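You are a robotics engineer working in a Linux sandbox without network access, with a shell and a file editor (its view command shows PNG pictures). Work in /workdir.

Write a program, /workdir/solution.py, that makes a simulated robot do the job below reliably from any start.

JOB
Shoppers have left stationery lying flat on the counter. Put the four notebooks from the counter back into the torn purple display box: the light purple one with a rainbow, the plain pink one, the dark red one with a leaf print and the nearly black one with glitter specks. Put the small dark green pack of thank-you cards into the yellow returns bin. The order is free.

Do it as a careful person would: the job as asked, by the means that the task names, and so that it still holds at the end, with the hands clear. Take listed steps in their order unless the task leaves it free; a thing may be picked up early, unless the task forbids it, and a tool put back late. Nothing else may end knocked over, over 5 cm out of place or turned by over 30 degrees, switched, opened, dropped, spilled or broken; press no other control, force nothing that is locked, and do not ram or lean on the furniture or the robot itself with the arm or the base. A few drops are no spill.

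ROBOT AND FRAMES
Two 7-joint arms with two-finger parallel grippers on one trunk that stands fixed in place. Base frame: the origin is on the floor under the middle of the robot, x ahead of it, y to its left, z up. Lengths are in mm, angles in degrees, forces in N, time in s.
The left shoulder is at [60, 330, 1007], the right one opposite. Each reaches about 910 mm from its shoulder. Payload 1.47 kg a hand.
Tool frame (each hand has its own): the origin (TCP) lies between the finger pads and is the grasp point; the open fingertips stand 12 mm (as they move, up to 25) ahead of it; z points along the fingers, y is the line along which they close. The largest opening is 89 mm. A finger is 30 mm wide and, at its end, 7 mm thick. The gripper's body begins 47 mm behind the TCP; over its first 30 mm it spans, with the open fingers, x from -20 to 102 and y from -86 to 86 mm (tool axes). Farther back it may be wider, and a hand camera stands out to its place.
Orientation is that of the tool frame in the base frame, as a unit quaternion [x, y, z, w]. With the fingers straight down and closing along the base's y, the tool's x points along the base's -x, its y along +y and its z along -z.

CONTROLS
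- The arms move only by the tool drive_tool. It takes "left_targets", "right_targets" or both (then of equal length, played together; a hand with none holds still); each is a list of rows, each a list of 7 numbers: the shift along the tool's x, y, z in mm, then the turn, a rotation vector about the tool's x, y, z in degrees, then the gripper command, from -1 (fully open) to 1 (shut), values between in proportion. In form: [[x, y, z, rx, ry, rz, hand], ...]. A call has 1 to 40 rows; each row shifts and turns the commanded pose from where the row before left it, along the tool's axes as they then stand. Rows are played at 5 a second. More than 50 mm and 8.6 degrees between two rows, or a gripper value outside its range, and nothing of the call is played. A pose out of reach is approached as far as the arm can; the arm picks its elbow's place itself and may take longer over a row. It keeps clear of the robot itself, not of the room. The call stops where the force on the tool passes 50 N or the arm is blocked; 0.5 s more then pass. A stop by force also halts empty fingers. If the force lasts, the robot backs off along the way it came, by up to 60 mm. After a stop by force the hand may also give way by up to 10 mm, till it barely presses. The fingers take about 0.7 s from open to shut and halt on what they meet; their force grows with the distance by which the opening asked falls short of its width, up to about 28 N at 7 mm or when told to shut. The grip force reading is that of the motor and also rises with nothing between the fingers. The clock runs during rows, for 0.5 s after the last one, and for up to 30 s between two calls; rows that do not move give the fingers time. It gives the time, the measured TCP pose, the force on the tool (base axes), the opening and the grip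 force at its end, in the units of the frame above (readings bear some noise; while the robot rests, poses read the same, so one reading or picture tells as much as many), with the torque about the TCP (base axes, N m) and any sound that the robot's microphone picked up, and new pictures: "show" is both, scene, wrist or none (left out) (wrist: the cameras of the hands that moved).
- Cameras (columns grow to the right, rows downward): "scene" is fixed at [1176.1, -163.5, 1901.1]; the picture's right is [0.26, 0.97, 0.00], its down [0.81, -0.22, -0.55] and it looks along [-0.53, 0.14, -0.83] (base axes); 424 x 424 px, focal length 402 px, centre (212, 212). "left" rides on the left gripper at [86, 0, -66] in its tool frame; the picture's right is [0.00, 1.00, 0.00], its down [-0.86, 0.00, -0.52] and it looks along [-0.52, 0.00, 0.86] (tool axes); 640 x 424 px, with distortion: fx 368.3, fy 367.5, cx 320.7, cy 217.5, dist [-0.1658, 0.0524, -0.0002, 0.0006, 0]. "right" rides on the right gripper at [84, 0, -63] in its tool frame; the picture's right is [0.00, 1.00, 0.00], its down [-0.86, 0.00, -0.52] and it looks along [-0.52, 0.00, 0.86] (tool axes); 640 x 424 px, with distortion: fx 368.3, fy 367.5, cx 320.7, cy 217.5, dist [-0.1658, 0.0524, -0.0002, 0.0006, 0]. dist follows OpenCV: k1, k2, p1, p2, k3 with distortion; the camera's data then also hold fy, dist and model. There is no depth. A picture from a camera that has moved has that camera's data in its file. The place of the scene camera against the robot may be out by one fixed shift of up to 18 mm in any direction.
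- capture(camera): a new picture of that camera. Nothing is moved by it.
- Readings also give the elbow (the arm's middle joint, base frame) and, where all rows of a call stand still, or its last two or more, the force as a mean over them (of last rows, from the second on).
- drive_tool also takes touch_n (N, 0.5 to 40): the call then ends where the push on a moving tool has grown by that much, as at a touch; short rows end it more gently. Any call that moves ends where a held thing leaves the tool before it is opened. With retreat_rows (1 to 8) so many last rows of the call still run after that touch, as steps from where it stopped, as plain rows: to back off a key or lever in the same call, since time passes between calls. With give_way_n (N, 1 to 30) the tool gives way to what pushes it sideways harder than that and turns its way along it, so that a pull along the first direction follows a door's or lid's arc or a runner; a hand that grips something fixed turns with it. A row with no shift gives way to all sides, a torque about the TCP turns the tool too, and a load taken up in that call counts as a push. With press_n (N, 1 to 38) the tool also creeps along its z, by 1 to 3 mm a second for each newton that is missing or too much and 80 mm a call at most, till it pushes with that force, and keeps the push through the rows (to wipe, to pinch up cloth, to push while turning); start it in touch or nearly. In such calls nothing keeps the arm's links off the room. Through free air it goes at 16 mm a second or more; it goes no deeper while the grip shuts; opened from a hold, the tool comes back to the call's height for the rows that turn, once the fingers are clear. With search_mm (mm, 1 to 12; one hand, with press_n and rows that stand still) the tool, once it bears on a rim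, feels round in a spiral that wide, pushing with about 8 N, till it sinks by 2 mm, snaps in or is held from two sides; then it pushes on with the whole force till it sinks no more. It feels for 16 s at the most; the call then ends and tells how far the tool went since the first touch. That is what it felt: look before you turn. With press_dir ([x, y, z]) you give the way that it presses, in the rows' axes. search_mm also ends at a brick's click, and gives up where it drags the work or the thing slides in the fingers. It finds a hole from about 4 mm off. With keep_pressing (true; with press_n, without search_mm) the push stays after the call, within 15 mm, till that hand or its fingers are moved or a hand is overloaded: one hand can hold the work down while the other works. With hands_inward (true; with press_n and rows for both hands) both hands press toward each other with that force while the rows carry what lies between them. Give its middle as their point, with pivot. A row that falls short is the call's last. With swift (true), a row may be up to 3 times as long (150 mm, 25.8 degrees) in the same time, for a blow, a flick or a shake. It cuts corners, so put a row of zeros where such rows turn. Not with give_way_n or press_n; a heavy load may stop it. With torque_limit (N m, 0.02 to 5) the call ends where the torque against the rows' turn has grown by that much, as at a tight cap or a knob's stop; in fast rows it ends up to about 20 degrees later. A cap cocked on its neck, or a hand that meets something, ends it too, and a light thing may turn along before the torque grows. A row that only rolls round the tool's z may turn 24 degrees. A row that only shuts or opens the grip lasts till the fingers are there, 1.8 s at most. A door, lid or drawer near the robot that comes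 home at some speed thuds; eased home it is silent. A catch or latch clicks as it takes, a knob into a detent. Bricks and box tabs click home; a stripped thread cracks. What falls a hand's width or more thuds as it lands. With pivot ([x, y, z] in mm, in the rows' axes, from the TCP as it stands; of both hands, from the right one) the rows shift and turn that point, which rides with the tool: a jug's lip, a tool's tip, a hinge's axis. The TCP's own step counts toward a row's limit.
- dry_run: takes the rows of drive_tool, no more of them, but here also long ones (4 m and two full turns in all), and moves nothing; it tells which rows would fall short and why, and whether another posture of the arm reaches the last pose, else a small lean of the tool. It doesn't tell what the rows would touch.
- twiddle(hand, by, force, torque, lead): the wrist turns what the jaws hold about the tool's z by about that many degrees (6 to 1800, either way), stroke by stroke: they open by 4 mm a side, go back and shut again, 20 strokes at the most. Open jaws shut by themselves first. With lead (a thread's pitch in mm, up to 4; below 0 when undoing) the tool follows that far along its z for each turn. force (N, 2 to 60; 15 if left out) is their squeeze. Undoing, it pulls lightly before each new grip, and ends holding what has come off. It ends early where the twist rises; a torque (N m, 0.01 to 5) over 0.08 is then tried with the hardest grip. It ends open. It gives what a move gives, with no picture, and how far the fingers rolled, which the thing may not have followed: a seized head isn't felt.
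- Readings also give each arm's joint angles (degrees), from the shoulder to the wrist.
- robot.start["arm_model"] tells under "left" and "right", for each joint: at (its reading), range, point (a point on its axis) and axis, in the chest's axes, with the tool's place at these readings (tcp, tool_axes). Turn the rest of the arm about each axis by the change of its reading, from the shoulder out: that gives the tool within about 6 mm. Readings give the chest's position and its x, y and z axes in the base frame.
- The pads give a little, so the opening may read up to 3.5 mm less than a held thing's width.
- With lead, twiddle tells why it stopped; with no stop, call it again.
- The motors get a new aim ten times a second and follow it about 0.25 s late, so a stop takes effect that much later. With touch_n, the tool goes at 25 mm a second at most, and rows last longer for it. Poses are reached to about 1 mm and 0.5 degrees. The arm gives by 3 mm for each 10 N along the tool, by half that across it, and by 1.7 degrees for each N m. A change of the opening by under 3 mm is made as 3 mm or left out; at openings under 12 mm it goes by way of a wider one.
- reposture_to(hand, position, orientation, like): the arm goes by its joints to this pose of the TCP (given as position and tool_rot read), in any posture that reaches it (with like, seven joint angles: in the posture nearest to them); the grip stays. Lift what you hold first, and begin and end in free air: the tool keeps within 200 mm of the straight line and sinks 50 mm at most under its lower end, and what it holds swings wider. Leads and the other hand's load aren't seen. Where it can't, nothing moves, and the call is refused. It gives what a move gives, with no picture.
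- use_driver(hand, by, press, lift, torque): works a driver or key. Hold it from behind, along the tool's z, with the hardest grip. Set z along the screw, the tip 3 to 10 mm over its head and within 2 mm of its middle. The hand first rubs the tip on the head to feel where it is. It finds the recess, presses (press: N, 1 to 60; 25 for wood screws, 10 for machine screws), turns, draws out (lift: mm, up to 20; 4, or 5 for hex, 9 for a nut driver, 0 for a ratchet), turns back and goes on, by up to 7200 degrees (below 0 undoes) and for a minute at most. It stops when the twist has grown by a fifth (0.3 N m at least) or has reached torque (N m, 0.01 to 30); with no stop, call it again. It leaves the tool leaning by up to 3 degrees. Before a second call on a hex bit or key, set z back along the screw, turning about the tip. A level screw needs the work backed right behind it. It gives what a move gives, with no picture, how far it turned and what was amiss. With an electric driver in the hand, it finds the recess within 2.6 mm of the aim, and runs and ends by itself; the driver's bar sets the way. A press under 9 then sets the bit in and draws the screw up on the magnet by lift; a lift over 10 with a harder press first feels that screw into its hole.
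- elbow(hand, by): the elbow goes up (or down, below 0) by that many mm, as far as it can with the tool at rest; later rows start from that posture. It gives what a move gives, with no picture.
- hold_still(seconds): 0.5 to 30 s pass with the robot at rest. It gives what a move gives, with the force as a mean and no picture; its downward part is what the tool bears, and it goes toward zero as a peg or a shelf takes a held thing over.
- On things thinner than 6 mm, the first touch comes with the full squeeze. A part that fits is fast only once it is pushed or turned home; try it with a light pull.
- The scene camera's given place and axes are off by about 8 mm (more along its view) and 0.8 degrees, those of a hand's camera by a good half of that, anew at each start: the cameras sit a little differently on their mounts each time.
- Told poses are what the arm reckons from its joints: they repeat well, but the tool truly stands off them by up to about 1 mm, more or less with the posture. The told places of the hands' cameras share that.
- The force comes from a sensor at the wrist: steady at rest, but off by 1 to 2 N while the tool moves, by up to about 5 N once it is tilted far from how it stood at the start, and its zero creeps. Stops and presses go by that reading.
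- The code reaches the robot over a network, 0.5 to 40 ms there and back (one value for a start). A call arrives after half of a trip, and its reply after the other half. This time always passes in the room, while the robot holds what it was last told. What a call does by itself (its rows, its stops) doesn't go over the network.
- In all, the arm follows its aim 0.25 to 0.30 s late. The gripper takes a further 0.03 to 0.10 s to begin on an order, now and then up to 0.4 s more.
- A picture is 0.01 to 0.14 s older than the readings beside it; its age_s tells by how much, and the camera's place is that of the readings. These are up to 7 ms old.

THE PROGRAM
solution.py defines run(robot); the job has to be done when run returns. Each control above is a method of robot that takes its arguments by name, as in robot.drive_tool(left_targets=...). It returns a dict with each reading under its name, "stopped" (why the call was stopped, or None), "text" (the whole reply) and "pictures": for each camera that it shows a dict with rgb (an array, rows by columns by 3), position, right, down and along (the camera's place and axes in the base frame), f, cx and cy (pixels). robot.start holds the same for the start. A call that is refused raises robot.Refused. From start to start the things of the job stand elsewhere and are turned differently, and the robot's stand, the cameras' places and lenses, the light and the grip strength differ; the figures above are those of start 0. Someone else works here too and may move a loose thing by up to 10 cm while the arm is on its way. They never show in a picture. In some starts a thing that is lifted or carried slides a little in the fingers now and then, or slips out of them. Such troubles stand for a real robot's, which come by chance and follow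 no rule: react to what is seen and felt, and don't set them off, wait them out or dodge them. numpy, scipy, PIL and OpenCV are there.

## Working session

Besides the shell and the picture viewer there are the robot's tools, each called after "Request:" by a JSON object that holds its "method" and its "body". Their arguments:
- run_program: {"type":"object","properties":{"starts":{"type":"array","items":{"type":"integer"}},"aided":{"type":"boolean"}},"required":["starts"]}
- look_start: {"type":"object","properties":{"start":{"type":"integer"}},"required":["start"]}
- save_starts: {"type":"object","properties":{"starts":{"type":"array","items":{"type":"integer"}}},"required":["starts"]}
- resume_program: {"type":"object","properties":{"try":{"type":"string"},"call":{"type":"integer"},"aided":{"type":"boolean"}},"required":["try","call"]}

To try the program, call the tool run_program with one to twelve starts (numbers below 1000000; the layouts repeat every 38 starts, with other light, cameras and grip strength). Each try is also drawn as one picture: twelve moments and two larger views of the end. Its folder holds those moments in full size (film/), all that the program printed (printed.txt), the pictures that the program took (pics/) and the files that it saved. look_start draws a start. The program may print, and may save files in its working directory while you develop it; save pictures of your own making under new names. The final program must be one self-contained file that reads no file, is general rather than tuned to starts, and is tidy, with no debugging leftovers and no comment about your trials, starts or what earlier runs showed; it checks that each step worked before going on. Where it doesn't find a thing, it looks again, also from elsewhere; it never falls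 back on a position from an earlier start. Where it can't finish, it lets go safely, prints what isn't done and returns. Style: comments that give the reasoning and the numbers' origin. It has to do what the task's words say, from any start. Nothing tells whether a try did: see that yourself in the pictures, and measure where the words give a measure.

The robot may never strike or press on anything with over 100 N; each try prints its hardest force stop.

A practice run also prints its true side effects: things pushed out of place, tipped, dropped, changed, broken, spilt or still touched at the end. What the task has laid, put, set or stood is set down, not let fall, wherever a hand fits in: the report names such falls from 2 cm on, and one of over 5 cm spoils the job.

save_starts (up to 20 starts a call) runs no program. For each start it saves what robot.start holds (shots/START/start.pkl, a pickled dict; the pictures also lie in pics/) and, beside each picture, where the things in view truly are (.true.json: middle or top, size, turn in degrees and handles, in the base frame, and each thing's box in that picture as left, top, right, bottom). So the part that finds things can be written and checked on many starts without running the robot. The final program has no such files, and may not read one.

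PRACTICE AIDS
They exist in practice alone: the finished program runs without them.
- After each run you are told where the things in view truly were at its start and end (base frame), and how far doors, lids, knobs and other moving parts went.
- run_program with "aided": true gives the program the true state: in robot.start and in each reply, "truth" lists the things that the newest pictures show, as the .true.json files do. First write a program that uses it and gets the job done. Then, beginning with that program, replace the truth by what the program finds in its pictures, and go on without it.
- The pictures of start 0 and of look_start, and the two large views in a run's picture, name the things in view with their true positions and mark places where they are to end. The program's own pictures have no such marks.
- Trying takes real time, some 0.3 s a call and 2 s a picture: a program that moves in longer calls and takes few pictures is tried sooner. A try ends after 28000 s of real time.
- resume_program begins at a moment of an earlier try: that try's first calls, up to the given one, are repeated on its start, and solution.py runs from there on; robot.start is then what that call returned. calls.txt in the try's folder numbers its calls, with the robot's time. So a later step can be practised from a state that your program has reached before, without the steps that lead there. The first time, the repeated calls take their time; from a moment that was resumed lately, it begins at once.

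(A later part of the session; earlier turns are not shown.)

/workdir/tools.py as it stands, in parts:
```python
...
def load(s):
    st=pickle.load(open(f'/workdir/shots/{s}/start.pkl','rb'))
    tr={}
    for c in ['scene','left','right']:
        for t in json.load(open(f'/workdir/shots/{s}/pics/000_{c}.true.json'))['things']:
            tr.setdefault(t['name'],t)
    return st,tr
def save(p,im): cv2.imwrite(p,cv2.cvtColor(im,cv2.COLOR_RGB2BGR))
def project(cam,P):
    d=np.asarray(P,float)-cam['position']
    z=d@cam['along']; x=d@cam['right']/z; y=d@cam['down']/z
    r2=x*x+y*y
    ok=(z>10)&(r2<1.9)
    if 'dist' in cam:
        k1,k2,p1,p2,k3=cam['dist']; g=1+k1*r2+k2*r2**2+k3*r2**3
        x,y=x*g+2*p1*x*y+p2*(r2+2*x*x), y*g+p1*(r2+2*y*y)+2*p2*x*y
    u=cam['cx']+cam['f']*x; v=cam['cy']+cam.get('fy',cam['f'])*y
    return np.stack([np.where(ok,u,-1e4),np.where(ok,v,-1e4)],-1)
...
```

```bash
cd /workdir; mkdir -p src; cat > src/a_base.py <<'E'
"""Tidy a shop counter: four notebooks into their display box, a card pack into the returns bin.

Each of the five things is wider than the jaws open, so each is handled the way a person takes
a card off a table: slid by its cover till one end overhangs the counter's front edge, and
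pinched there by its faces. A notebook is then stood in the box, leaning on a side wall; the
pack is laid flat in the bin. Every step starts from a fresh picture and is checked afterwards.

Lengths are in mm, angles in degrees, forces in N. A "place" is (x, y, yaw) on the counter.
"""
import itertools
from dataclasses import dataclass

import cv2
import numpy as np
from scipy import ndimage
from scipy.spatial.transform import Rotation

HANDS = ("left", "right")
UP = np.array([0.0, 0.0, 1.0])
TOP = 860.0  # height of the counter top


@dataclass(frozen=True)
class Flat:
    """A thing to put away. Its own x runs along its length."""
    name: str
    colour: str
    length: float
    width: float
    thick: float
    home: str


FLATS = (
    Flat("rainbow notebook", "lilac", 152, 108, 7, "box"),
    Flat("pink notebook", "pink", 152, 108, 7, "box"),
    Flat("leaf notebook", "red", 152, 108, 7, "box"),
    Flat("glitter notebook", "plum", 152, 108, 7, "box"),
    Flat("card pack", "green", 125, 105, 9.5, "bin"),
)

# The display box, measured from pictures. Its own x points from the torn front to the back
# wall; the side walls slope down to the front, where only a strip is left on either side.
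BOX_X, BOX_Y = 77.0, 128.0  # half sizes, outside
BOX_BACK, BOX_FRONT = 167.0, 141.0  # heights
BOX_GAP = 85.0  # half width of the torn opening
FLAP_REACH, FLAP_HIGH = 140.0, 27.0  # the torn flap lies on the counter before the opening
# The returns bin; its own x runs along its length.
BIN_X, BIN_Y, BIN_HIGH = 100.0, 85.0, 85.0
WALL = 3.0  # thickness of the walls and floors of both


class Trouble(Exception):
    """A step did not go as planned; the job carries on from a fresh look."""


# ---------------------------------------------------------------------------------- geometry

def unit(v):
    v = np.asarray(v, float)
    return v / np.linalg.norm(v)


def turn(axis, angle):
    return Rotation.from_rotvec(unit(axis) * np.radians(angle)).as_matrix()


def heading(yaw):
    return np.array([np.cos(np.radians(yaw)), np.sin(np.radians(yaw)), 0.0])


def bearing(v):
    return np.degrees(np.arctan2(v[1], v[0]))


def wrap(angle, period=360.0):
    return (angle + period / 2) % period - period / 2


def axes(z, x):
    """The tool orientation with the fingers along z and the camera toward x."""
    z = unit(z)
    x = unit(x - z * np.dot(x, z))
    return np.column_stack([x, np.cross(z, x), z])


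def from_place(place, points):
    """Points given in a place's own frame, in the base frame; a height is left as it is."""
    out = np.array(points, float)
    c, s = np.cos(np.radians(place[2])), np.sin(np.radians(place[2]))
    x, y = out[..., 0].copy(), out[..., 1].copy()
    out[..., 0], out[..., 1] = place[0] + c * x - s * y, place[1] + s * x + c * y
    return out


def into_place(place, points):
    out = np.array(points, float)
    out[..., :2] -= place[:2]
    return from_place((0, 0, -place[2]), out)


def lattice(*ranges):
    return np.stack(np.meshgrid(*ranges, indexing="ij"), -1).reshape(-1, len(ranges))


def ramp(value, zero, one):
    return np.clip((value - zero) / (one - zero), 0, 1)


def climb(score, start, steps, rounds):
    """Pattern search for the highest score; the steps are halved each round."""
    best, top = np.array(start, float), score(np.array(start, float))
    steps = np.array(steps, float)
    for _ in range(rounds):
        for _ in range(25):
            before = top
            for move in np.concatenate([np.diag(steps), -np.diag(steps)]):
                value = score(best + move)
                if value > top:
                    best, top = best + move, value
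            if top == before:
                break
        steps /= 2
    return best, top


E
cat > src/b_vision.py <<'E'
# ------------------------------------------------------------------------------------ vision

class View:
    """One picture, with its colours taken relative to the counter top's."""

    def __init__(self, picture, hiding=(), counter=None):
        """hiding: point sets whose hulls block the view, such as the robot's own parts."""
        self.cam = picture
        self.eye = np.asarray(picture["position"], float)
        self.basis = np.array([picture[k] for k in ("right", "down", "along")], float)
        self.on_hand = "dist" in picture
        rgb = cv2.GaussianBlur(picture["rgb"].astype(np.float32), (0, 0), 0.7)
        self.shape = rgb.shape[:2]
        self.seen = np.ones(self.shape, np.float32)
        for points in hiding:
            self.hide(points)
        logs = np.log(rgb + 4)
        logs -= self.counter_colour(logs, counter)
        self.colours = self.classify(logs[..., 1], logs[..., 0] - logs[..., 1],
                                     logs[..., 2] - logs[..., 1])

    def counter_colour(self, logs, counter):
        """The counter is the largest bright and nearly neutral surface; the floor is warmer."""
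        pixels = logs[::3, ::3][self.seen[::3, ::3] > 0]
        if counter is not None:
            strip = lattice(np.arange(10, 260, 8), np.arange(-1300, -10, 8), [TOP])
            values, seen = self.sample(logs, from_place(counter, strip))
            if seen.sum() > 150:
                pixels = values[seen > 0.99]
        warmth = pixels[:, 0] - pixels[:, 2]
        magenta = (pixels[:, 0] + pixels[:, 2]) / 2 - pixels[:, 1]
        plain = ((warmth > -0.15) & (warmth < 0.4) & (magenta > -0.11) & (magenta < 0.04)
                 & (pixels[:, 1] > np.percentile(pixels[:, 1], 95) - 0.4))
        if plain.sum() < 30:
            return np.median(pixels, axis=0)
        pixels, warmth = pixels[plain], warmth[plain]
        counts, edges = np.histogram(warmth, np.arange(-0.15, 0.41, 0.01))
        counts = ndimage.gaussian_filter1d(counts.astype(float), 2)
        mode = edges[np.argmax(counts * np.exp(-3 * np.maximum(edges[:-1], 0.1)))]
        return np.median(pixels[abs(warmth - mode) < 0.05], axis=0)

    @staticmethod
    def classify(light, red, blue):
        """How well each pixel fits each colour, 0 to 1, from log brightness and log ratios to
        green. The ramps lie between the values measured for the things and their neighbours."""
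        magenta = (red + blue) / 2
        pastel = ramp(magenta, 0.02, 0.09) * ramp(blue, 0.02, 0.1) * ramp(light, -0.7, -0.5)
        return {
            "counter": ramp(np.hypot(red, blue), 0.15, 0.06) * ramp(light, -0.45, -0.2),
            "lilac": pastel,
            "pink": pastel * ramp(red, 0.02, 0.1),
            "red": ramp(red - blue, 0.08, 0.3) * ramp(blue, -0.04, 0.05) * ramp(light, -0.1, -0.4),
            "plum": (ramp(light, -0.2, -0.6) * ramp(magenta, 0.03, 0.08)
                     * ramp(red - blue, 0.2, 0.08) * ramp(light, -1.9, -1.5)),
            "green": ramp(red, -0.06, -0.16) * ramp(light, -0.1, -0.4) * ramp(blue, -0.3, -0.18),
            "box outside": ramp(blue, 0.04, 0.14) * ramp(red - blue, -0.02, -0.08)
                           * ramp(magenta, 0.03, 0.08) * ramp(light, -1.4, -1.1),
            "box inside": (ramp(red, 0.08, 0.18) * ramp(blue, 0.0, -0.1) * ramp(blue, -0.75, -0.55)
                           * ramp(light, -0.35, -0.6)),
            "bin": ramp(blue, -0.45, -0.75) * ramp(red, 0.55, 0.4) * ramp(red, -0.05, 0.03),
            "pinkness": red - 0.4 * blue,
        }

    def project(self, points):
        """Pixel positions; points behind the camera or far outside the lens go off the picture."""
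        local = (np.asarray(points, float) - self.eye) @ self.basis.T
        depth = np.maximum(local[..., 2], 1.0)
        x, y = local[..., 0] / depth, local[..., 1] / depth
        if self.on_hand:
            k1, k2 = self.cam["dist"][:2]  # the tangential terms are below half a pixel
            r2 = np.minimum(x * x + y * y, 2.0)
            x, y = x * (1 + k1 * r2 + k2 * r2 * r2), y * (1 + k1 * r2 + k2 * r2 * r2)
        uv = np.stack([self.cam["cx"] + self.cam["f"] * x,
                       self.cam["cy"] + self.cam.get("fy", self.cam["f"]) * y], -1)
        uv[local[..., 2] < 1] = -8000
        return np.clip(uv, -8000, 8000)

    def sample(self, image, points):
        """The image's values at these points of the room, and whether each is in sight."""
        uv = self.project(points).astype(np.float32)
        shape = uv.shape[:-1]
        count = int(np.prod(shape))
        uv = np.resize(uv, (count // 1024 + 1, 1024, 2))  # remap limits the length of a side
        values = cv2.remap(image, uv, None, cv2.INTER_LINEAR).reshape(-1, *image.shape[2:])
        seen = cv2.remap(self.seen, uv, None, cv2.INTER_LINEAR).ravel()
        return values[:count].reshape(shape + image.shape[2:]), seen[:count].reshape(shape)

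    def hide(self, points):
        points = np.asarray(points, float)
        points = points[(points - self.eye) @ self.basis[2] > 5]
        if len(points) > 2:
            cv2.fillConvexPoly(self.seen, cv2.convexHull(self.project(points).astype(np.int32)), 0)


def edge_support(views, points, inward, width):
    """Per row of points along a line, how many have counter on the inner side only."""
    total = 0
    for view in views:
        inner, seen_in = view.sample(view.colours["counter"], points + inward * width)
        outer, seen_out = view.sample(view.colours["counter"], points - inward * width)
        weight = 1.0 if view.on_hand else 0.3  # the scene camera is coarser and less well placed
        total = total + weight * ((inner - outer) * seen_in * seen_out).sum(-1)
    return total


def find_counter(views):
    """The place of the counter's front left corner: x runs into the counter, y to the left."""
    def front(offsets, yaw, width, pitch):
        points = lattice(offsets, np.arange(-1100, 700, pitch), [TOP]).reshape(len(offsets), -1, 3)
        return edge_support(views, from_place((0, 0, yaw), points), heading(yaw), width)

    offsets = np.arange(100, 600, 10.0)
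    yaws = np.arange(-75, 76, 3.0)
    table = np.array([front(offsets, yaw, 20, 15) for yaw in yaws])
    i, j = np.unravel_index(np.argmax(table), table.shape)
    (offset, yaw), support = climb(
        lambda p: sum(front([p[0]], p[1], w, 5)[0] for w in (2, 4, 7, 12)) / 4,
        (offsets[j], yaws[i]), (8, 1.6), 5)
    ends = np.arange(-400, 900, 2.0)
    points = lattice(offset + np.arange(5, 380, 5), ends, [TOP]).reshape(-1, len(ends), 3)
    points = from_place((0, 0, yaw), points.transpose(1, 0, 2))
    side = sum(edge_support(views, points, heading(yaw - 90), w) for w in (3, 7, 14)) / 3
    if support * 5 < 150 or side.max() * 5 < 40:  # mm of each edge seen
        return None
    return np.array([*from_place((0, 0, yaw), (offset, ends[np.argmax(side)])), yaw])


def front_edge(view, counter, near):
    """How far the front edge beside a point lies from where it is expected, in this picture."""
    along = into_place(counter, near[:2])[1] + np.arange(-220, 220, 3.0)
    shifts = np.arange(-16, 16.1, 0.5)
    points = lattice(shifts, along[along < -5], [TOP]).reshape(len(shifts), -1, 3)
    support = sum(edge_support([view], from_place(counter, points), heading(counter[2]), w)
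                  for w in (1, 2, 4)) / 3
    return shifts[np.argmax(support)] if support.max() * 3 > 25 else None


def flat_fit(view, flat, place, bands, lift=0.0):
    """Per side, how clearly the cover's colour ends there; and the share of it that is seen."""
    half = np.array([flat.length, flat.width]) / 2
    normals = np.array([[1, 0], [0, 1], [-1, 0], [0, -1]])
    along = np.linspace(-0.92, 0.92, 24)[None, :, None] * normals[:, None, ::-1]
    rim = (normals[:, None] + along) * half
    shifts = np.outer([-1, 1], bands)[:, :, None, None, None] * normals[:, None]
    points = rim + shifts
    points = np.concatenate([points, np.full_like(points[..., :1], TOP + flat.thick + lift)], -1)
    values, seen = view.sample(view.colours[flat.colour], from_place(place, points))
    seen = seen[0] * seen[1]
    return ((values[0] - values[1]) * seen).mean((0, 2)), seen.mean((0, 2))


def flat_cover(view, flat, place):
    """The share of the visible cover that has the thing's colour, and the visible share."""
    points = lattice(np.linspace(-0.45, 0.45, 14) * flat.length,
                     np.linspace(-0.45, 0.45, 10) * flat.width, [TOP + flat.thick])
    points = from_place(place, points)
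    values, seen = view.sample(view.colours[flat.colour], points)
    tinted = values * seen > 0.5
    if flat.colour in ("lilac", "pink") and tinted.sum() > 5:
        pinkness = np.median(view.sample(view.colours["pinkness"], points)[0][tinted])
        if (pinkness > 0.015) != (flat.colour == "pink"):
            return 0.0, seen.mean()
    return (values * seen).sum() / max(seen.sum(), 1), seen.mean()


def find_flat(views, flat, counter, near=None, radius=170):
    """The place of a thing lying on the counter and the quality of the fit (0 to 1), or None."""
    pitch = 5.0
    if near is None:
        xs, ys = np.arange(-120, 620, pitch), np.arange(-1400, 120, pitch)
    else:
        centre = into_place(counter, near[:2])
        xs, ys = (c + np.arange(-radius - 100, radius + 100, pitch) for c in centre)
    grid = from_place(counter, lattice(xs, ys, [TOP + flat.thick])).reshape(len(xs), len(ys), 3)
    tint, weight = 0, 0
    for view in views:
        values, seen = view.sample(view.colours[flat.colour], grid)
        tint, weight = tint + values * seen, weight + seen
    tint = (tint / np.maximum(weight, 1)).astype(np.float32)

    # Coarse: a rectangle of the cover's colour with other colours all round it.
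    cells = lattice(*[np.arange(-23, 24) * pitch] * 2)
    yaws = np.arange(0, 180, 10.0)
    scores = []
    for yaw in yaws:
        out = (abs(into_place(np.array([0, 0, yaw]), cells)) - (flat.length / 2, flat.width / 2)).max(1)
        inner, ring = out < 0, (out >= 0) & (out < 20)
        kernel = (inner / inner.sum() - ring / ring.sum()).reshape(47, 47).astype(np.float32)
        scores.append(cv2.filter2D(tint, -1, kernel, borderType=cv2.BORDER_CONSTANT))
    best_yaw, best = np.argmax(scores, 0), np.max(scores, 0)
    best[(xs < -15)[:, None] | (ys > 15)[None]] = 0  # a thing's middle lies over the counter
    peaks = np.argwhere((best == ndimage.maximum_filter(best, 13)) & (best > 0.2))

    # Fine: the four sides, in each picture on its own since each camera errs differently.
    found = []
    for i, j in sorted(peaks, key=lambda p: -best[p[0], p[1]])[:4]:
        for view in views:
            place = np.array([*grid[i, j, :2], counter[2] + yaws[best_yaw[i, j]]])
            if flat_cover(view, flat, place)[1] < 0.3:
                continue
            for bands, steps in (((3, 7, 12), (6, 6, 5)), ((1, 2, 4), (1.6, 1.6, 1.2))):
                place, _ = climb(lambda p: flat_fit(view, flat, p, bands)[0].sum(), place, steps, 3)
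            sides, _ = flat_fit(view, flat, place, (3, 5))
            fixed = min(max(sides[0], sides[2]), max(sides[1], sides[3]))  # needs two adjacent sides
            if flat_cover(view, flat, place)[0] > 0.4 and fixed > 0.25:
                found.append((sides.mean() * (1.0 if view.on_hand else 0.75), place))
    if not found:
        return None
    quality, place = max(found, key=lambda f: f[0])
    return (place, quality) if quality > 0.28 else None


def container_faces(kind):
    """Each face as (corners, colour on the side from which they run anticlockwise, other side)."""
    def wall(a, b, high_a, high_b):
        return [(*a, 0), (*b, 0), (*b, high_b), (*a, high_a)]

    x, y = (BOX_X, BOX_Y) if kind == "box" else (BIN_X, BIN_Y)
    floor = [(-x, -y, WALL), (-x, y, WALL), (x, y, WALL), (x, -y, WALL)]
    if kind == "bin":
        ring = [(x, -y), (x, y), (-x, y), (-x, -y), (x, -y)]
        faces = [(f, "bin", "bin") for f in
                 [floor] + [wall(a, b, BIN_HIGH, BIN_HIGH) for a, b in zip(ring, ring[1:])]]
    else:
        flap = [(-FLAP_REACH, 76, 3), (-FLAP_REACH, -76, 3), (-x - 9, -76, FLAP_HIGH), (-x - 9, 76, FLAP_HIGH)]
        faces = [(f, "box outside", "box inside") for f in (
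            floor, flap,
            wall((x, -y), (x, y), BOX_BACK, BOX_BACK),
            wall((x, y), (-x, y), BOX_BACK, BOX_FRONT),
            wall((-x, -y), (x, -y), BOX_FRONT, BOX_BACK),
            wall((-x, y), (-x, BOX_GAP), BOX_FRONT, BOX_FRONT),
            wall((-x, -BOX_GAP), (-x, -y), BOX_FRONT, BOX_FRONT))]
    return np.array([f[0] for f in faces], float) + UP * TOP, [f[1:] for f in faces]


class ContainerFit:
    """Scores places of the box or the bin by drawing it and comparing colours pixel by pixel."""

    def __init__(self, view, kind, scale):
        self.view, self.scale = view, scale
        corners, self.paints = container_faces(kind)
        self.normals = np.cross(corners[:, 1] - corners[:, 0], corners[:, 2] - corners[:, 1])
        self.middles = corners.mean(1)
        ahead = np.roll(corners, -1, 1)  # points along the sides too: the lens bends them
        self.outlines = np.stack([corners + (ahead - corners) * t for t in (0, 1 / 3, 2 / 3)], 2)
        self.outlines = self.outlines.reshape(len(corners), -1, 3)
        self.names = sorted({paint for pair in self.paints for paint in pair})

        def shrink(image):
            return cv2.resize(image, None, fx=1 / scale, fy=1 / scale, interpolation=cv2.INTER_AREA)

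        self.seen = shrink(view.seen)
        self.gain = np.array([0 * self.seen] + [shrink((view.colours[name] - 0.4) * view.seen)
                                                for name in self.names])

    def draw(self, place):
        sight = into_place(place, self.view.eye) - self.middles
        outside = (sight * self.normals).sum(1) > 0
        uv = (self.view.project(from_place(place, self.outlines)) + 0.5) / self.scale - 0.5
        labels = np.zeros(self.seen.shape, np.uint8)
        if uv.min() > -1000:
            for i in np.argsort(outside, kind="stable"):  # outer faces hide inner ones
                label = 1 + self.names.index(self.paints[i][0 if outside[i] else 1])
                cv2.fillPoly(labels, [np.round(uv[i] * 8).astype(np.int32)], label, shift=3)
        return labels

    def score(self, place):
        labels = self.draw(place)
        return sum(cv2.sumElems(cv2.bitwise_and(gain, gain, mask=(labels == i).view(np.uint8)))[0]
                   for i, gain in enumerate(self.gain) if i)

    def match(self, place):
        """The share of the drawn pixels that have the right colour, and their number."""
        area = self.seen[self.draw(place) > 0].sum()
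        return self.score(place) / max(area, 1) + 0.4, area * self.scale ** 2


def find_container(views, kind, counter, near=None):
    """The place of the box or the bin, or None."""
    coarse = [ContainerFit(view, kind, 4) for view in views]
    if near is None:
        spots = from_place(counter, lattice(np.arange(100, 700, 25), np.arange(-1000, 0, 25)))
        yaws = counter[2] + np.arange(0, 360 if kind == "box" else 180, 30)
    else:
        spots = near[:2] + lattice(*[np.arange(-120, 121, 30)] * 2)
        yaws = near[2] + np.array([-25, 0, 25])
    # Only spots where a cloud of points inside the container shows its colours are drawn.
    cloud = lattice([-60, -20, 20, 60], [-60, -20, 20, 60], TOP + np.array([10, 40, 70]))
    points = np.c_[spots, np.zeros(len(spots))][:, None] + cloud
    votes = 0
    for fit in coarse:
        values, seen = fit.view.sample(sum(fit.view.colours[name] for name in fit.names), points)
        votes = votes + ((values - 0.3) * seen).sum(1)
    starts = [np.array([*spot, yaw]) for spot in spots[np.argsort(-votes)[:25]] for yaw in yaws]
    if near is not None:
        starts.append(near)

    def total(fits):
        return lambda place: sum(fit.score(place) for fit in fits)

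    starts = sorted(starts, key=total(coarse), reverse=True)[:6]
    place, _ = max((climb(total(coarse), s, (16, 16, 8), 3) for s in starts), key=lambda r: r[1])
    fine = [ContainerFit(view, kind, 1) for view in views]
    clear = [fit for fit in fine if fit.view.on_hand and fit.match(place)[1] > 5000] or fine
    place, _ = climb(total(clear), place, (4, 4, 2), 3)
    shares, areas = np.array([fit.match(place) for fit in fine]).T
    return place if areas.sum() > 1500 and shares @ areas / areas.sum() > 0.55 else None


def container_hulls(kind, place):
    """Point sets whose hulls cover the container in a picture."""
    corners, _ = container_faces(kind)
    parts = [corners] if kind == "bin" else [corners[2:], corners[:2]]
    return [from_place(place, part.reshape(-1, 3) * (1.04, 1.03, 1)) for part in parts]


E
cat > exp/vtest.py <<'E'
import sys,time; sys.path.insert(0,'/workdir')
from tools import load,save
exec(open('src/a_base.py').read()+open('src/b_vision.py').read())
np.set_printoptions(precision=1,suppress=True,linewidth=200)
TN={'rainbow notebook':'rainbow notebook','pink notebook':'plain notebook','leaf notebook':'leaf notebook','glitter notebook':'glitter notebook','card pack':'small thank-you card pack'}
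def fingers(st,h):
    p=np.array(st[h+'_position']);R=Rotation.from_quat(st[h+'_tool_rot']).as_matrix()
    return [p+lattice([-18,18],[s*42,s*56],[-30,15])@R.T for s in(1,-1)]+[p+lattice([-18,18],[s*42,s*88],[-50,-20])@R.T for s in(1,-1)]
import pickle
out={}
for s in ([int(a) for a in sys.argv[1:]] or range(40)):
    st,tr=load(s); t0=time.time()
    hid=fingers(st,'left')+fingers(st,'right')
    views=[View(st['pictures'][c],hid) for c in ('left','right','scene')]
    C=find_counter(views); t1=time.time()
    if C is None: print(s,'no counter'); continue
    views=[View(st['pictures'][c],hid,C) for c in ('left','right','scene')]
    box=find_container(views,'box',C); t2=time.time()
    if box is not None:
        for v in views:
            for h in container_hulls('box',box): pass
    bin_=find_container(views,'bin',C); t3=time.time()
    tb=tr['torn display box']; tbp=np.array(tb.get('top',tb.get('centre'))[:2])
    line=f"{s} C {C} boxC {into_place(C,tbp)} box "+('NONE' if box is None else f"{box[:2]-tbp} {wrap(box[2]-tb['yaw']-90):.0f}")
    tb=tr['returns bin']
    line+=' bin '+('NONE' if bin_ is None else f"{bin_[:2]-tb['centre'][:2]} {wrap(bin_[2]-tb['yaw']-90,180):.0f}")
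    for k,p in (('box',box),('bin',bin_)):
        if p is not None:
            for v in views:
                for h in container_hulls(k,p): v.hide(h)
    for f in FLATS:
        r=find_flat(views,f,C); t=tr[TN[f.name]]
        line+=' |'+f.name[:4]+(' NONE' if r is None else f" {r[0][0]-t['centre'][0]:.0f},{r[0][1]-t['centre'][1]:.0f},{wrap(r[0][2]-t['yaw']-(90 if f.home=='box' else 0),180):.0f} q{r[1]:.2f}")
    print(line,f't {t1-t0:.1f} {t2-t1:.1f} {t3-t2:.1f} {time.time()-t3:.1f}',flush=True)
E
python3 exp/vtest.py
```

```text
0 C [202.9 177.5  45. ] boxC [ 342.6 -221.7] box [ 5.8 -1.5] 3 bin [-3.1  2.1] -1 |rain -2,1,0 q0.99 |pink -0,-2,0 q1.00 |leaf -5,4,0 q0.96 |glit -5,-2,-1 q0.81 |card -11,-6,-1 q0.74 t 0.2 0.8 0.4 0.4
1 C [324.  -22.2   2.8] boxC [ 176.2 -226.7] box [ 2.7 -4.2] 3 bin [ -2.7 -19.6] -0 |rain -6,2,0 q1.00 |pink 38,6,-90 q0.29 |leaf 635,572,-89 q0.51 |glit 19,-13,1 q0.68 |card NONE t 0.2 1.1 0.4 0.5
2 C [368.4 -67.2  45. ] boxC [281.3 107.9] box NONE bin [ 3.3 -5.4] -4 |rain -1,4,-0 q0.51 |pink NONE |leaf -12,-0,0 q0.93 |glit -1,-2,-1 q0.79 |card -4,-4,0 q0.91 t 0.1 0.7 0.4 0.4
3 C [339.9 458.7   5.8] boxC [ 199.9 -220. ] box [ 5.5 -1.4] 2 bin [ 0.9 -0.4] -1 |rain NONE |pink -0,-2,0 q0.58 |leaf 3,-5,1 q0.71 |glit NONE |card 11,-6,1 q0.68 t 0.2 0.8 0.4 0.5
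4 C [460.8 -89.2   6.4] boxC [176.  364.8] box NONE bin NONE |rain NONE |pink NONE |leaf 374,-248,87 q0.31 |glit NONE |card 4,-2,-0 q0.98 t 0.1 0.7 0.3 0.3
5 C [340.1  31.1   2.2] boxC [ 162.3 -227.5] box [3.6 6.9] 4 bin [6.2 0.2] -3 |rain NONE |pink 3,3,0 q0.63 |leaf -1,7,-0 q0.55 |glit 287,-75,88 q0.32 |card NONE t 0.1 0.9 0.4 0.4
6 C [266.4 170.9   0.2] boxC [345.1 137.9] box NONE bin [-1.2 -3.5] 1 |rain NONE |pink NONE |leaf -1,3,0 q0.98 |glit -1,4,0 q0.99 |card -17,1,-0 q0.70 t 0.1 0.7 0.4 0.4
7 C [ 265.1 -242.5   -0.1] boxC [345.1 453.1] box NONE bin NONE |rain NONE |pink NONE |leaf 314,-244,-88 q0.35 |glit 1,8,-1 q0.99 |card -10,11,-2 q0.91 t 0.1 0.7 0.3 0.3
8 C [ 404.  -375.7    0.9] boxC [167.  633.2] box NONE bin NONE |rain NONE |pink NONE |leaf NONE |glit NONE |card -35,-21,1 q0.67 t 0.1 0.6 0.3 0.3
9 C [312.4 123.6   0.3] boxC [349.4 134.5] box NONE bin [-4.  -3.1] -2 |rain -11,-5,1 q0.41 |pink NONE |leaf -1,1,1 q0.83 |glit -3,-2,-0 q0.98 |card 1,-3,0 q0.94 t 0.1 1.3 0.3 0.4
10 C [268.    1.5  -0.1] boxC [342.5 309.1] box NONE bin [ 8.  -0.1] 1 |rain NONE |pink NONE |leaf 1,1,0 q0.98 |glit 1,2,0 q1.00 |card -12,2,-0 q0.99 t 0.1 0.7 0.5 0.4
11 C [261.4 543.2   0.7] boxC [ 346.7 -237.5] box [4.1 7.2] 4 bin [11.2  5.2] 1 |rain -1,9,0 q0.84 |pink -6,6,0 q0.70 |leaf -3,-5,-0 q0.97 |glit -3,-6,-0 q0.88 |card -18,-14,-1 q0.66 t 0.1 0.9 0.4 0.4
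12 C [ 313.3 -134.7   -4.8] boxC [163.6 545.3] box NONE bin NONE |rain NONE |pink NONE |leaf 380,-256,-2 q0.38 |glit NONE |card -12,-7,-0 q0.67 t 0.2 0.7 0.3 0.3
13 C [198. 181.  45.] boxC [ 343.6 -227.7] box [6.3 4.7] 2 bin [ 9.7 10. ] -2 |rain 3,1,-0 q0.64 |pink -1,-1,0 q0.93 |leaf -1,11,1 q0.80 |glit 5,-22,0 q0.73 |card 5,-22,0 q0.74 t 0.1 1.0 0.4 0.4
14 C [172.2 141.1  45. ] boxC [ 339.2 -217.7] box [12.4  1.8] 3 bin [ 8.9 -7. ] 1 |rain -2,3,-0 q0.87 |pink 7,-1,-0 q0.98 |leaf 7,-3,-0 q0.98 |glit -4,7,-0 q0.96 |card -12,11,-0 q0.82 t 0.1 0.9 0.3 0.4
15 C [169.1 144.2  45.1] boxC [ 338.8 -222.7] box [6.5 1.3] 3 bin [-2.3 -5.5] -1 |rain 2,1,-0 q0.91 |pink NONE |leaf -7,-4,0 q0.88 |glit -7,-4,0 q0.96 |card -8,-4,1 q0.98 t 0.1 0.9 0.4 0.3
16 C [321.6  36.9  -0.2] boxC [ 128.2 -226.4] box [-0.2  2.4] 3 bin [-0.  -1.1] -0 |rain NONE |pink -5,8,-1 q0.68 |leaf NONE |glit -6,-3,-1 q0.87 |card NONE t 0.1 0.9 0.4 0.4
17 C [165.1 213.2  45. ] boxC [ 343.4 -223.5] box [10.   4.3] 2 bin [3.1 4.8] 0 |rain 1,4,-0 q0.98 |pink 4,6,-0 q0.64 |leaf -0,4,-1 q0.99 |glit -4,1,-0 q0.99 |card -10,3,-1 q0.91 t 0.1 0.8 0.4 0.4
18 C [163.5 125.6  45.9] boxC [ 352.9 -218.5] box [ 7.1 -2.7] 2 bin [ 12.2 -21.8] -9 |rain 1,-6,-1 q0.98 |pink 3,-5,0 q0.95 |leaf -2,4,-0 q0.97 |glit -4,1,1 q0.77 |card -8,4,-1 q0.88 t 0.2 0.8 0.4 0.4
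19 C [ 449.2 -300.5    6.3] boxC [183.6 644.3] box NONE bin NONE |rain NONE |pink NONE |leaf NONE |glit NONE |card 323,-8,-53 q0.31 t 0.2 1.0 0.3 0.3
20 C [ 355.  -326.2   -4.4] boxC [160.4 600.3] box NONE bin NONE |rain NONE |pink NONE |leaf NONE |glit NONE |card -4,20,0 q0.58 t 0.1 0.7 0.3 0.3
21 C [333.4  27.3   1.6] boxC [ 171.5 -222.2] box [ 9.6 -3.7] 3 bin [ 14.6 -11.3] -2 |rain NONE |pink -1,-5,1 q1.00 |leaf NONE |glit NONE |card NONE t 0.1 0.9 0.4 0.4
22 C [128.7 182.4  45. ] boxC [ 341.4 -227.5] box [6.3 4.8] 3 bin [3.1 2.7] 0 |rain 1,3,-0 q0.81 |pink 1,3,-0 q0.86 |leaf 1,-0,0 q0.99 |glit -2,1,-0 q1.00 |card -7,3,-1 q0.75 t 0.1 0.9 0.4 0.4
23 C [249.6  -7.8  45. ] boxC [340.2 -57.7] box [5.5 8.4] 3 bin [10.6  7.9] 0 |rain -1,-1,-2 q0.79 |pink 1,1,0 q0.38 |leaf -0,2,0 q0.87 |glit -0,4,-0 q0.92 |card 0,1,0 q0.79 t 0.1 0.9 0.4 0.4
24 C [269.9 539.5  -0.1] boxC [ 341.5 -228.9] box [9.5 0.9] 1 bin [6.1 4.7] -1 |rain 0,1,-0 q0.82 |pink 4,7,-1 q0.64 |leaf 1,-0,-0 q0.98 |glit 1,-2,-1 q0.92 |card -7,9,1 q0.68 t 0.1 0.9 0.4 0.4
25 C [165.1 136.8  45. ] boxC [ 347.2 -219.7] box [ 7.4 -3.5] 4 bin [ 2.8 -6.2] 0 |rain 3,-9,-1 q0.95 |pink 6,-11,-1 q1.00 |leaf 1,-8,-0 q0.86 |glit -2,-7,-0 q0.92 |card -10,-7,-1 q0.62 t 0.2 0.8 0.4 0.4
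26 C [ 442.7 -162.     6.9] boxC [193.8 375.4] box NONE bin NONE |rain NONE |pink NONE |leaf NONE |glit 271,-118,88 q0.31 |card 709,63,27 q0.29 t 0.1 0.7 0.3 0.4
27 C [ 270.  -146.9   -0.2] boxC [339.4 458.1] box NONE bin NONE |rain NONE |pink NONE |leaf NONE |glit 1,2,-0 q1.00 |card -1,6,-1 q1.00 t 0.2 0.7 0.3 0.4
28 C [390.  -90.9  45. ] boxC [306.8 152.6] box NONE bin [ -1.2 -14.1] -4 |rain NONE |pink NONE |leaf 3,-8,-1 q0.88 |glit -11,-6,-0 q0.97 |card -19,-2,0 q0.87 t 0.1 0.7 0.4 0.4
29 C [360.3 -51.4  44.2] boxC [341.5 106.4] box [ 4.5 -2.4] 2 bin [  3.6 -16. ] -7 |rain 28,-14,90 q0.32 |pink NONE |leaf -3,-2,-0 q0.85 |glit -1,-6,-1 q0.98 |card -3,-10,-1 q0.62 t 0.2 1.3 0.3 0.4
30 C [330.   33.8   1. ] boxC [ 177.1 -226.9] box [1.9 1.9] 3 bin [ 2.2 -9.9] 0 |rain 13,12,1 q0.38 |pink NONE |leaf 16,8,1 q0.70 |glit 362,-83,-2 q0.33 |card 17,7,-1 q0.69 t 0.2 0.7 0.4 0.4
31 C [128.4 177.   45.1] boxC [ 345.1 -224.5] box [ 3.5 -0.5] 3 bin [ 1.8 -2.2] -1 |rain -3,-1,1 q0.97 |pink -1,-2,0 q0.60 |leaf -5,2,-0 q0.96 |glit -2,-4,-0 q0.98 |card 17,8,-0 q0.62 t 0.2 0.8 0.4 0.4
32 C [ 426.4 -316.5   -1.4] boxC [107.5 619.3] box NONE bin NONE |rain NONE |pink NONE |leaf NONE |glit NONE |card -19,-14,-1 q0.71 t 0.1 0.7 0.3 0.3
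33 C [320.6 -41.4   0.1] boxC [298.1 382.9] box NONE bin [-18.4  22.3] 86 |rain NONE |pink NONE |leaf -1,5,0 q0.95 |glit 0,3,0 q0.99 |card -1,19,1 q0.72 t 0.1 0.7 0.5 0.4
34 C [201.3 172.2  45.3] boxC [ 345.7 -220.2] box [10.2 -0.9] 3 bin [12.2 -0.2] 2 |rain -4,-8,-1 q0.82 |pink -1,-6,0 q0.98 |leaf -4,-6,0 q0.89 |glit -6,-5,0 q0.97 |card -11,-5,-0 q0.55 t 0.2 0.9 0.4 0.4
35 C [131.5 106.1  45. ] boxC [ 343.2 -221.7] box [8.8 0.1] 2 bin [ 6.6 -5. ] -2 |rain -0,-4,-0 q0.75 |pink 1,-4,0 q0.95 |leaf -2,1,-1 q0.92 |glit 3,-3,-0 q0.98 |card 5,-2,1 q0.72 t 0.1 0.9 0.4 0.4
36 C [164.  141.4  45. ] boxC [ 344.7 -223.7] box [-2.4  4.8] 4 bin [12.1 -2.6] 86 |rain -13,7,0 q1.00 |pink -11,5,-0 q1.00 |leaf -18,10,0 q0.97 |glit -10,4,0 q0.83 |card 9,-8,-0 q0.74 t 0.1 0.9 0.4 0.4
37 C [384.7 131.9   9.3] boxC [194.6  97.9] box [5.5 3.5] 1 bin [0.7 1.3] -1 |rain NONE |pink NONE |leaf 10,-1,-1 q0.66 |glit -2,3,0 q0.99 |card 227,-62,-20 q0.37 t 0.2 1.0 0.3 0.3
38 C [200.5 183.5  45. ] boxC [ 339.4 -227. ] box [9.1 0.9] 2 bin [2.2 6.4] 0 |rain 0,5,-0 q0.99 |pink -1,2,0 q0.89 |leaf -2,5,0 q0.92 |glit -5,5,-0 q0.94 |card 437,247,3 q0.40 t 0.1 0.9 0.3 0.3
39 C [331.9 -26.7   3. ] boxC [ 167.7 -222.4] box [10.1 -3.2] 3 bin [  1.7 -26.5] 0 |rain 4,1,1 q0.95 |pink 13,4,2 q0.53 |leaf 647,572,89 q0.49 |glit 11,4,0 q0.72 |card NONE t 0.1 0.9 0.5 0.4
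```

```bash
cd /workdir; ls . src exp; cat > exp/vmap.py <<'E'
import sys; sys.path.insert(0,'/workdir')
from tools import load,save
exec(open('src/a_base.py').read()+open('src/b_vision.py').read())
rows=[]
for s in map(int,sys.argv[2:]):
    st,tr=load(s); ims=[]
    for c in ('scene','left','right'):
        v=View(st['pictures'][c])
        k=sys.argv[1].split(',')
        m=np.dstack([v.colours[k[i%len(k)]] for i in range(3)])
        ims.append(cv2.resize(np.hstack([st['pictures'][c]['rgb'],(m*255).astype(np.uint8)]),None,fx=0.5,fy=0.5,interpolation=cv2.INTER_AREA))
    rows.append(np.hstack(ims))
save('tmp/a.png',np.vstack(rows))
E
python3 exp/vmap.py counter 1 4 8 12 15 21
```

```text
.:
exp
mont.py
pics
runs
shots
solution.py
src
start0
tmp
tools.py

exp:
col.py
lib.py
vtest.py

src:
a_base.py
b_vision.py
```

View /workdir/tmp/a.png

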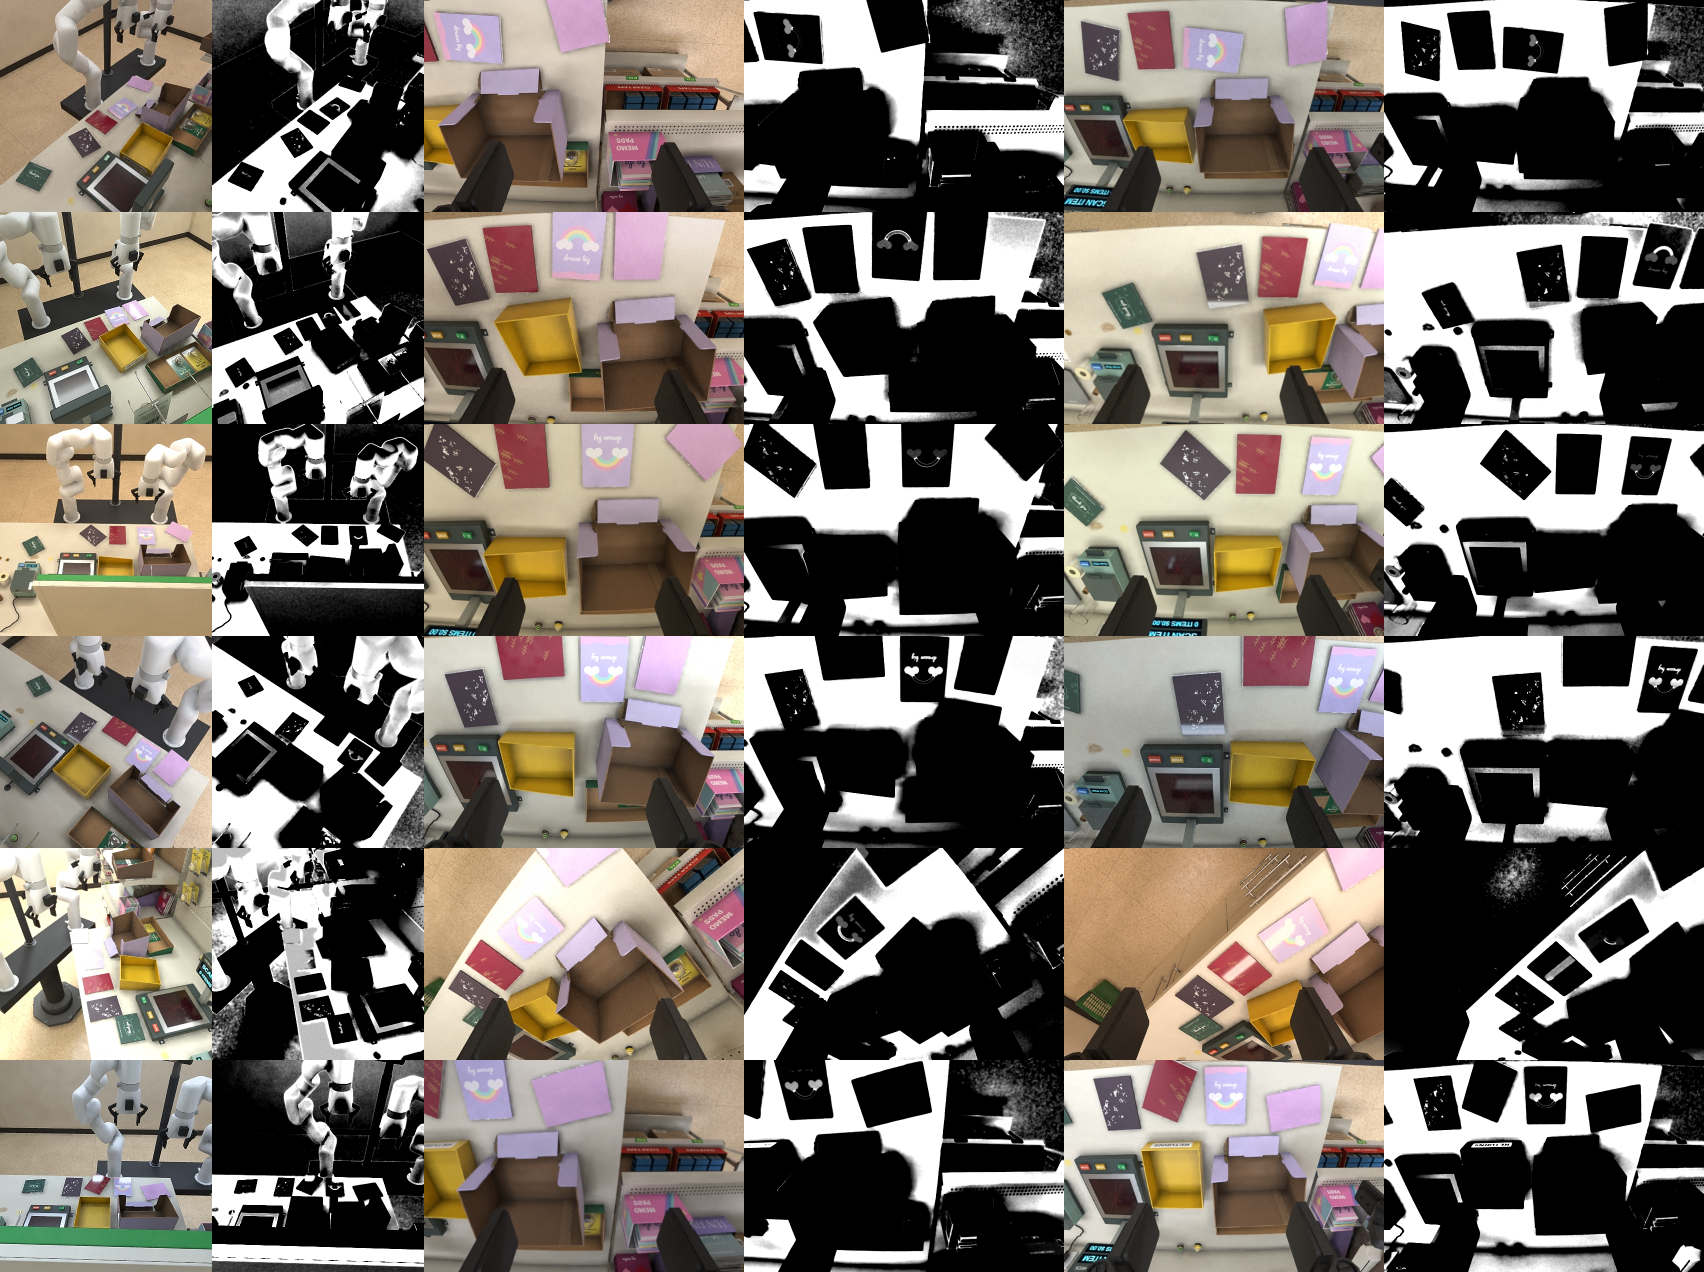

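```bash
cd /workdir; cat > src/c_kin.py <<'E'
# -------------------------------------------------------------------------------- kinematics

def skew(v):
    return np.array([[0, -v[2], v[1]], [v[2], 0, -v[0]], [-v[1], v[0], 0]])


class Arm:
    """Forward and inverse kinematics of one arm, for many postures at once (rows of q)."""

    def __init__(self, model, chest):
        self.at = np.array(model["at"], float)
        self.low, self.high = np.array(model["range"], float).T
        self.points = np.array(model["point"], float) + chest
        self.axes = np.array([unit(a) for a in model["axis"]])
        self.tcp = np.array(model["tcp"], float) + chest
        self.tool = Rotation.from_matrix(np.array(model["tool_axes"]).T).as_matrix()
        self.shoulder = self.points[1]

        # Spheres that cover the links: (link, centre, radius). The housings of the shoulder,
        # elbow and wrist stand out sideways along their joints' axes.
        _, shoulder, upper, elbow, _, wrist, flange = self.points
        forearm = elbow + (wrist - elbow) - self.axes[4] * np.dot(wrist - elbow, self.axes[4])
        spheres = [(2, shoulder + (upper - shoulder) * t, 60) for t in (0.3, 0.55, 0.8)]
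        spheres += [(4, forearm + (wrist - forearm) * t, 52) for t in (0, 0.2, 0.4, 0.6, 0.8)]
        for side in (-1, 1):
            spheres += [(1, shoulder + side * 55 * self.axes[1], 62),
                        (3, elbow + side * 45 * self.axes[3], 58),
                        (4, wrist + side * 45 * self.axes[5], 48)]
        spheres += [(5, flange - self.tool[:, 2] * d, 46) for d in (10, 55, 100)]
        self.links, self.centres, self.radii = (np.array(column) for column in zip(*spheres))

    def frames(self, q):
        """The motion (rotation, shift) of each link since the model's own posture."""
        angles = np.radians(np.atleast_2d(q) - self.at)
        rot, shift = np.tile(np.eye(3), (len(angles), 1, 1)), np.zeros((len(angles), 3))
        rots, shifts = [], []
        for angle, axis, point in zip(angles.T, self.axes, self.points):
            k = skew(axis)
            moved = rot @ (np.eye(3) + np.sin(angle)[:, None, None] * k
                           + (1 - np.cos(angle))[:, None, None] * (k @ k))
            rot, shift = moved, shift + rot @ point - moved @ point
            rots.append(rot)
            shifts.append(shift)
        return np.stack(rots, 1), np.stack(shifts, 1)

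    def pose(self, q):
        rots, shifts = self.frames(q)
        return rots[:, 6] @ self.tcp + shifts[:, 6], rots[:, 6] @ self.tool

    def spheres(self, q):
        rots, shifts = self.frames(q)
        return np.einsum("nkij,kj->nki", rots[:, self.links], self.centres) + shifts[:, self.links]

    def solve(self, q, position, rotation, rounds):
        """Damped least squares from q. Returns the postures and what they miss by, in mm."""
        lever = 200.0  # mm of position that a radian of orientation counts for
        q = np.array(q, float)
        middle, half = (self.high + self.low) / 2, (self.high - self.low) / 2
        for i in range(rounds + 1):
            rots, shifts = self.frames(q)
            tcp = rots[:, 6] @ self.tcp + shifts[:, 6]
            twist = Rotation.from_matrix(rotation @ (rots[:, 6] @ self.tool).transpose(0, 2, 1))
            error = np.concatenate([position - tcp, twist.as_rotvec() * lever], 1)
            if i == rounds:
                return q, np.linalg.norm(error, axis=1)
            joint_axes = np.einsum("nkij,kj->nki", rots, self.axes)
            joints = np.einsum("nkij,kj->nki", rots, self.points) + shifts
            jac = np.concatenate([np.cross(joint_axes, tcp[:, None] - joints), joint_axes * lever], 2)
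            jac = jac.transpose(0, 2, 1)
            inverse = np.linalg.solve(jac @ jac.transpose(0, 2, 1) + 60 * np.eye(6), jac).transpose(0, 2, 1)
            # The spare seventh freedom is spent on keeping the joints off their stops.
            drift = -0.12 * ((q - middle) / half) ** 9 * (i < rounds - 1)
            error = error - np.einsum("nij,nj->ni", jac, drift)
            step = np.degrees(drift + np.einsum("nij,nj->ni", inverse, error))
            step *= np.minimum(1, 25 / np.maximum(abs(step).max(1, keepdims=True), 1e-9))
            q = np.clip(q + step, self.low + 2, self.high - 2)


E
cat > exp/ktest.py <<'E'
import sys,time; sys.path.insert(0,'/workdir')
from tools import load,save
exec(open('src/a_base.py').read()+open('src/c_kin.py').read())
np.set_printoptions(precision=1,suppress=True,linewidth=200)
st,_=load(9)
A={h:Arm(st['arm_model'][h],st['chest position']) for h in HANDS}
print(A['left'].pose(A['left'].at), st['left_position'])
print(A['right'].pose([5.2, 7.0, 36.5, 124.2, -5.6, 50.2, -174.5]),[415.2, -22.2, 886.4],Rotation.from_quat([-0.339, 0.941, -0.001, 0.001]).as_matrix())
print(A['left'].pose([78.7, -88.0, -25.2, 150.1, -81.9, 62.1, -130.0]),[399.0, 250.4, 1250.0])
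rng=np.random.default_rng(0)
for h,p,z in [('left',[275,0,863],[1,0,0]),('left',[175,100,863],[1,0,0]),('right',[125,-600,863],[1,0,0]),('left',[330,15,863],[1,1,0])]:
  for side in (1,-1):
    a=A[h]; R=axes(z,np.cross(UP,z)*side)
    q0=rng.uniform(a.low,a.high,(200,7))*0.8
    t=time.time(); q,e=a.solve(q0,np.array(p),R,30); ok=e<2
    el=a.spheres(q)[:,11]
    m=np.minimum(q-a.low,a.high-q).min(1)
    print(h,p,side,ok.sum(),time.time()-t)
    for i in np.argsort(-np.where(ok,m+el[:,2]*0.1,-1e9))[:4]: print('   ',q[i],m[i].round(),el[i])
E
python3 exp/ktest.py
```

```text
(array([[ 355.2,  164.4, 1247.6]]), array([[[-1.,  0.,  0.],
        [ 0.,  1., -0.],
        [-0.,  0., -1.]]])) [355.4, 164.1, 1247.6]
(array([[415.2, -22.3, 886.7]]), array([[[-0.8, -0.6,  0. ],
        [-0.6,  0.8, -0. ],
        [-0. , -0. , -1. ]]])) [415.2, -22.2, 886.4] [[-0.8 -0.6  0. ]
 [-0.6  0.8 -0. ]
 [-0.  -0.  -1. ]]
(array([[ 398.7,  249.8, 1250.2]]), array([[[-0.3,  0.3,  0.9],
        [ 0.1,  1. , -0.3],
        [-1. , -0. , -0.3]]])) [399.0, 250.4, 1250.0]
left [275, 0, 863] 1 105 0.029655933380126953
    [-36.6 -74.1 135.7 123.5 130.8 -50.1  71. ] 39.0 [  27.1  374.3 1007.1]
    [-37.9 -72.8 137.1 123.9 128.7 -51.3  72.9] 38.0 [  26.1  373.5 1007.1]
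    [-32.9 -78.2 131.5 122.3 137.7 -46.6  64.8] 37.0 [  30.   376.3 1007.1]
    [-32.9 -78.2 131.5 122.3 137.7 -46.6  64.8] 37.0 [  30.   376.3 1007.1]
left [275, 0, 863] -1 87 0.02923130989074707
    [ -36.8  -73.8  136.   123.6  130.4  -50.3 -108.6] 39.0 [  27.   374.1 1007.1]
    [ 68.9  26.3  26.7 143.8 -89.3 101.9  78. ] 37.0 [ 111.2  349.9 1007.1]
    [ 69.1  26.3  26.5 143.8 -89.3 101.8  78. ] 37.0 [ 111.3  349.7 1007.1]
    [ 59.3  29.1  36.3 143.8 -91.6 106.7  78. ] 37.0 [ 107.2  358.2 1007.1]
left [175, 100, 863] 1 113 0.029118776321411133
    [ 42.5  63.9  70.8 150.5 -75.5 146.9 -75.4] 31.0 [  97.1  370.6 1007.1]
    [-137.7  -64.5 -109.   150.4  -75.6  147.5  -75.2] 31.0 [  22.9  289.4 1007.1]
    [ 48.4  50.4  66.4 151.5 -73.  134.1 -79.9] 29.0 [ 101.   366.6 1007.1]
    [-131.6  -50.4 -113.6  151.5  -73.   134.   -79.9] 29.0 [  18.8  293.6 1007.1]
left [175, 100, 863] -1 94 0.028726816177368164
    [ 44.4  58.9  69.4 150.9 -74.7 142.2 102.9] 30.0 [  98.4  369.4 1007.1]
    [ 53.5  42.2  62.2 152.2 -71.1 126.1  97.4] 29.0 [ 104.1  362.8 1007.1]
    [ 57.2  37.9  59.1 152.5 -70.  121.8  95.8] 28.0 [ 106.1  359.9 1007.1]
    [ 67.4  29.5  50.  153.3 -67.3 113.   92.6] 28.0 [ 110.7  351.2 1007.1]
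right [125, -600, 863] 1 94 0.029000282287597656
    [-61.9  49.9 -61.9 140.4  69.2 133.   83.4] 41.0 [ 108.4 -304.  1007.1]
    [-62.8  48.6 -61.  140.5  68.8 131.7  83.9] 40.0 [ 108.8 -304.8 1007.1]
    [116.1 -47.1 120.1 140.6  68.4 130.2  84.5] 40.0 [  10.5 -354.1 1007.1]
    [106.8 -37.6 129.3 141.6  65.4 120.6  88.6] 39.0 [   7.2 -345.8 1007.1]
right [125, -600, 863] -1 97 0.029263019561767578
    [118.4 -50.4 117.8 140.3  69.3 133.5 -96.8] 41.0 [  11.5 -356.1 1007.1]
    [118.3 -50.3 117.9 140.3  69.3 133.4 -96.8] 41.0 [  11.5 -356.  1007.1]
    [121.4 -55.5 114.8 139.8  70.6 138.4 -98.8] 40.0 [  12.9 -358.5 1007.1]
    [107.3 -38.  128.7 141.5  65.6 121.  -91.6] 39.0 [   7.4 -346.3 1007.1]
left [330, 15, 863] 1 67 0.02889704704284668
    [  72.9   42.4    9.4  107.7  -61.2  111.5 -112.7] 62.0 [ 112.5  346.2 1007.1]
    [  73.3   42.4    9.   107.7  -61.   111.3 -112.8] 62.0 [ 112.6  345.9 1007.1]
    [  79.1   41.9    2.3  108.1  -58.5  108.2 -114.4] 61.0 [ 113.9  340.5 1007.1]
    [  61.8   44.8   22.6  107.   -66.1  118.2 -109.7] 60.0 [ 108.4  356.1 1007.1]
left [330, 15, 863] -1 86 0.0293276309967041
    [ 84.7  41.9  -4.1 108.5 -56.2 105.2  64.1] 73.0 [ 114.7  335.2 1007.1]
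    [ 87.4  42.   -7.2 108.6 -55.  103.8  63.2] 72.0 [ 114.8  332.6 1007.1]
    [ 91.4  42.4 -11.8 108.9 -53.2 101.8  62. ] 72.0 [ 114.9  328.7 1007.1]
    [ 83.2  41.9  -2.4 108.4 -56.8 106.   64.5] 72.0 [ 114.5  336.6 1007.1]
```

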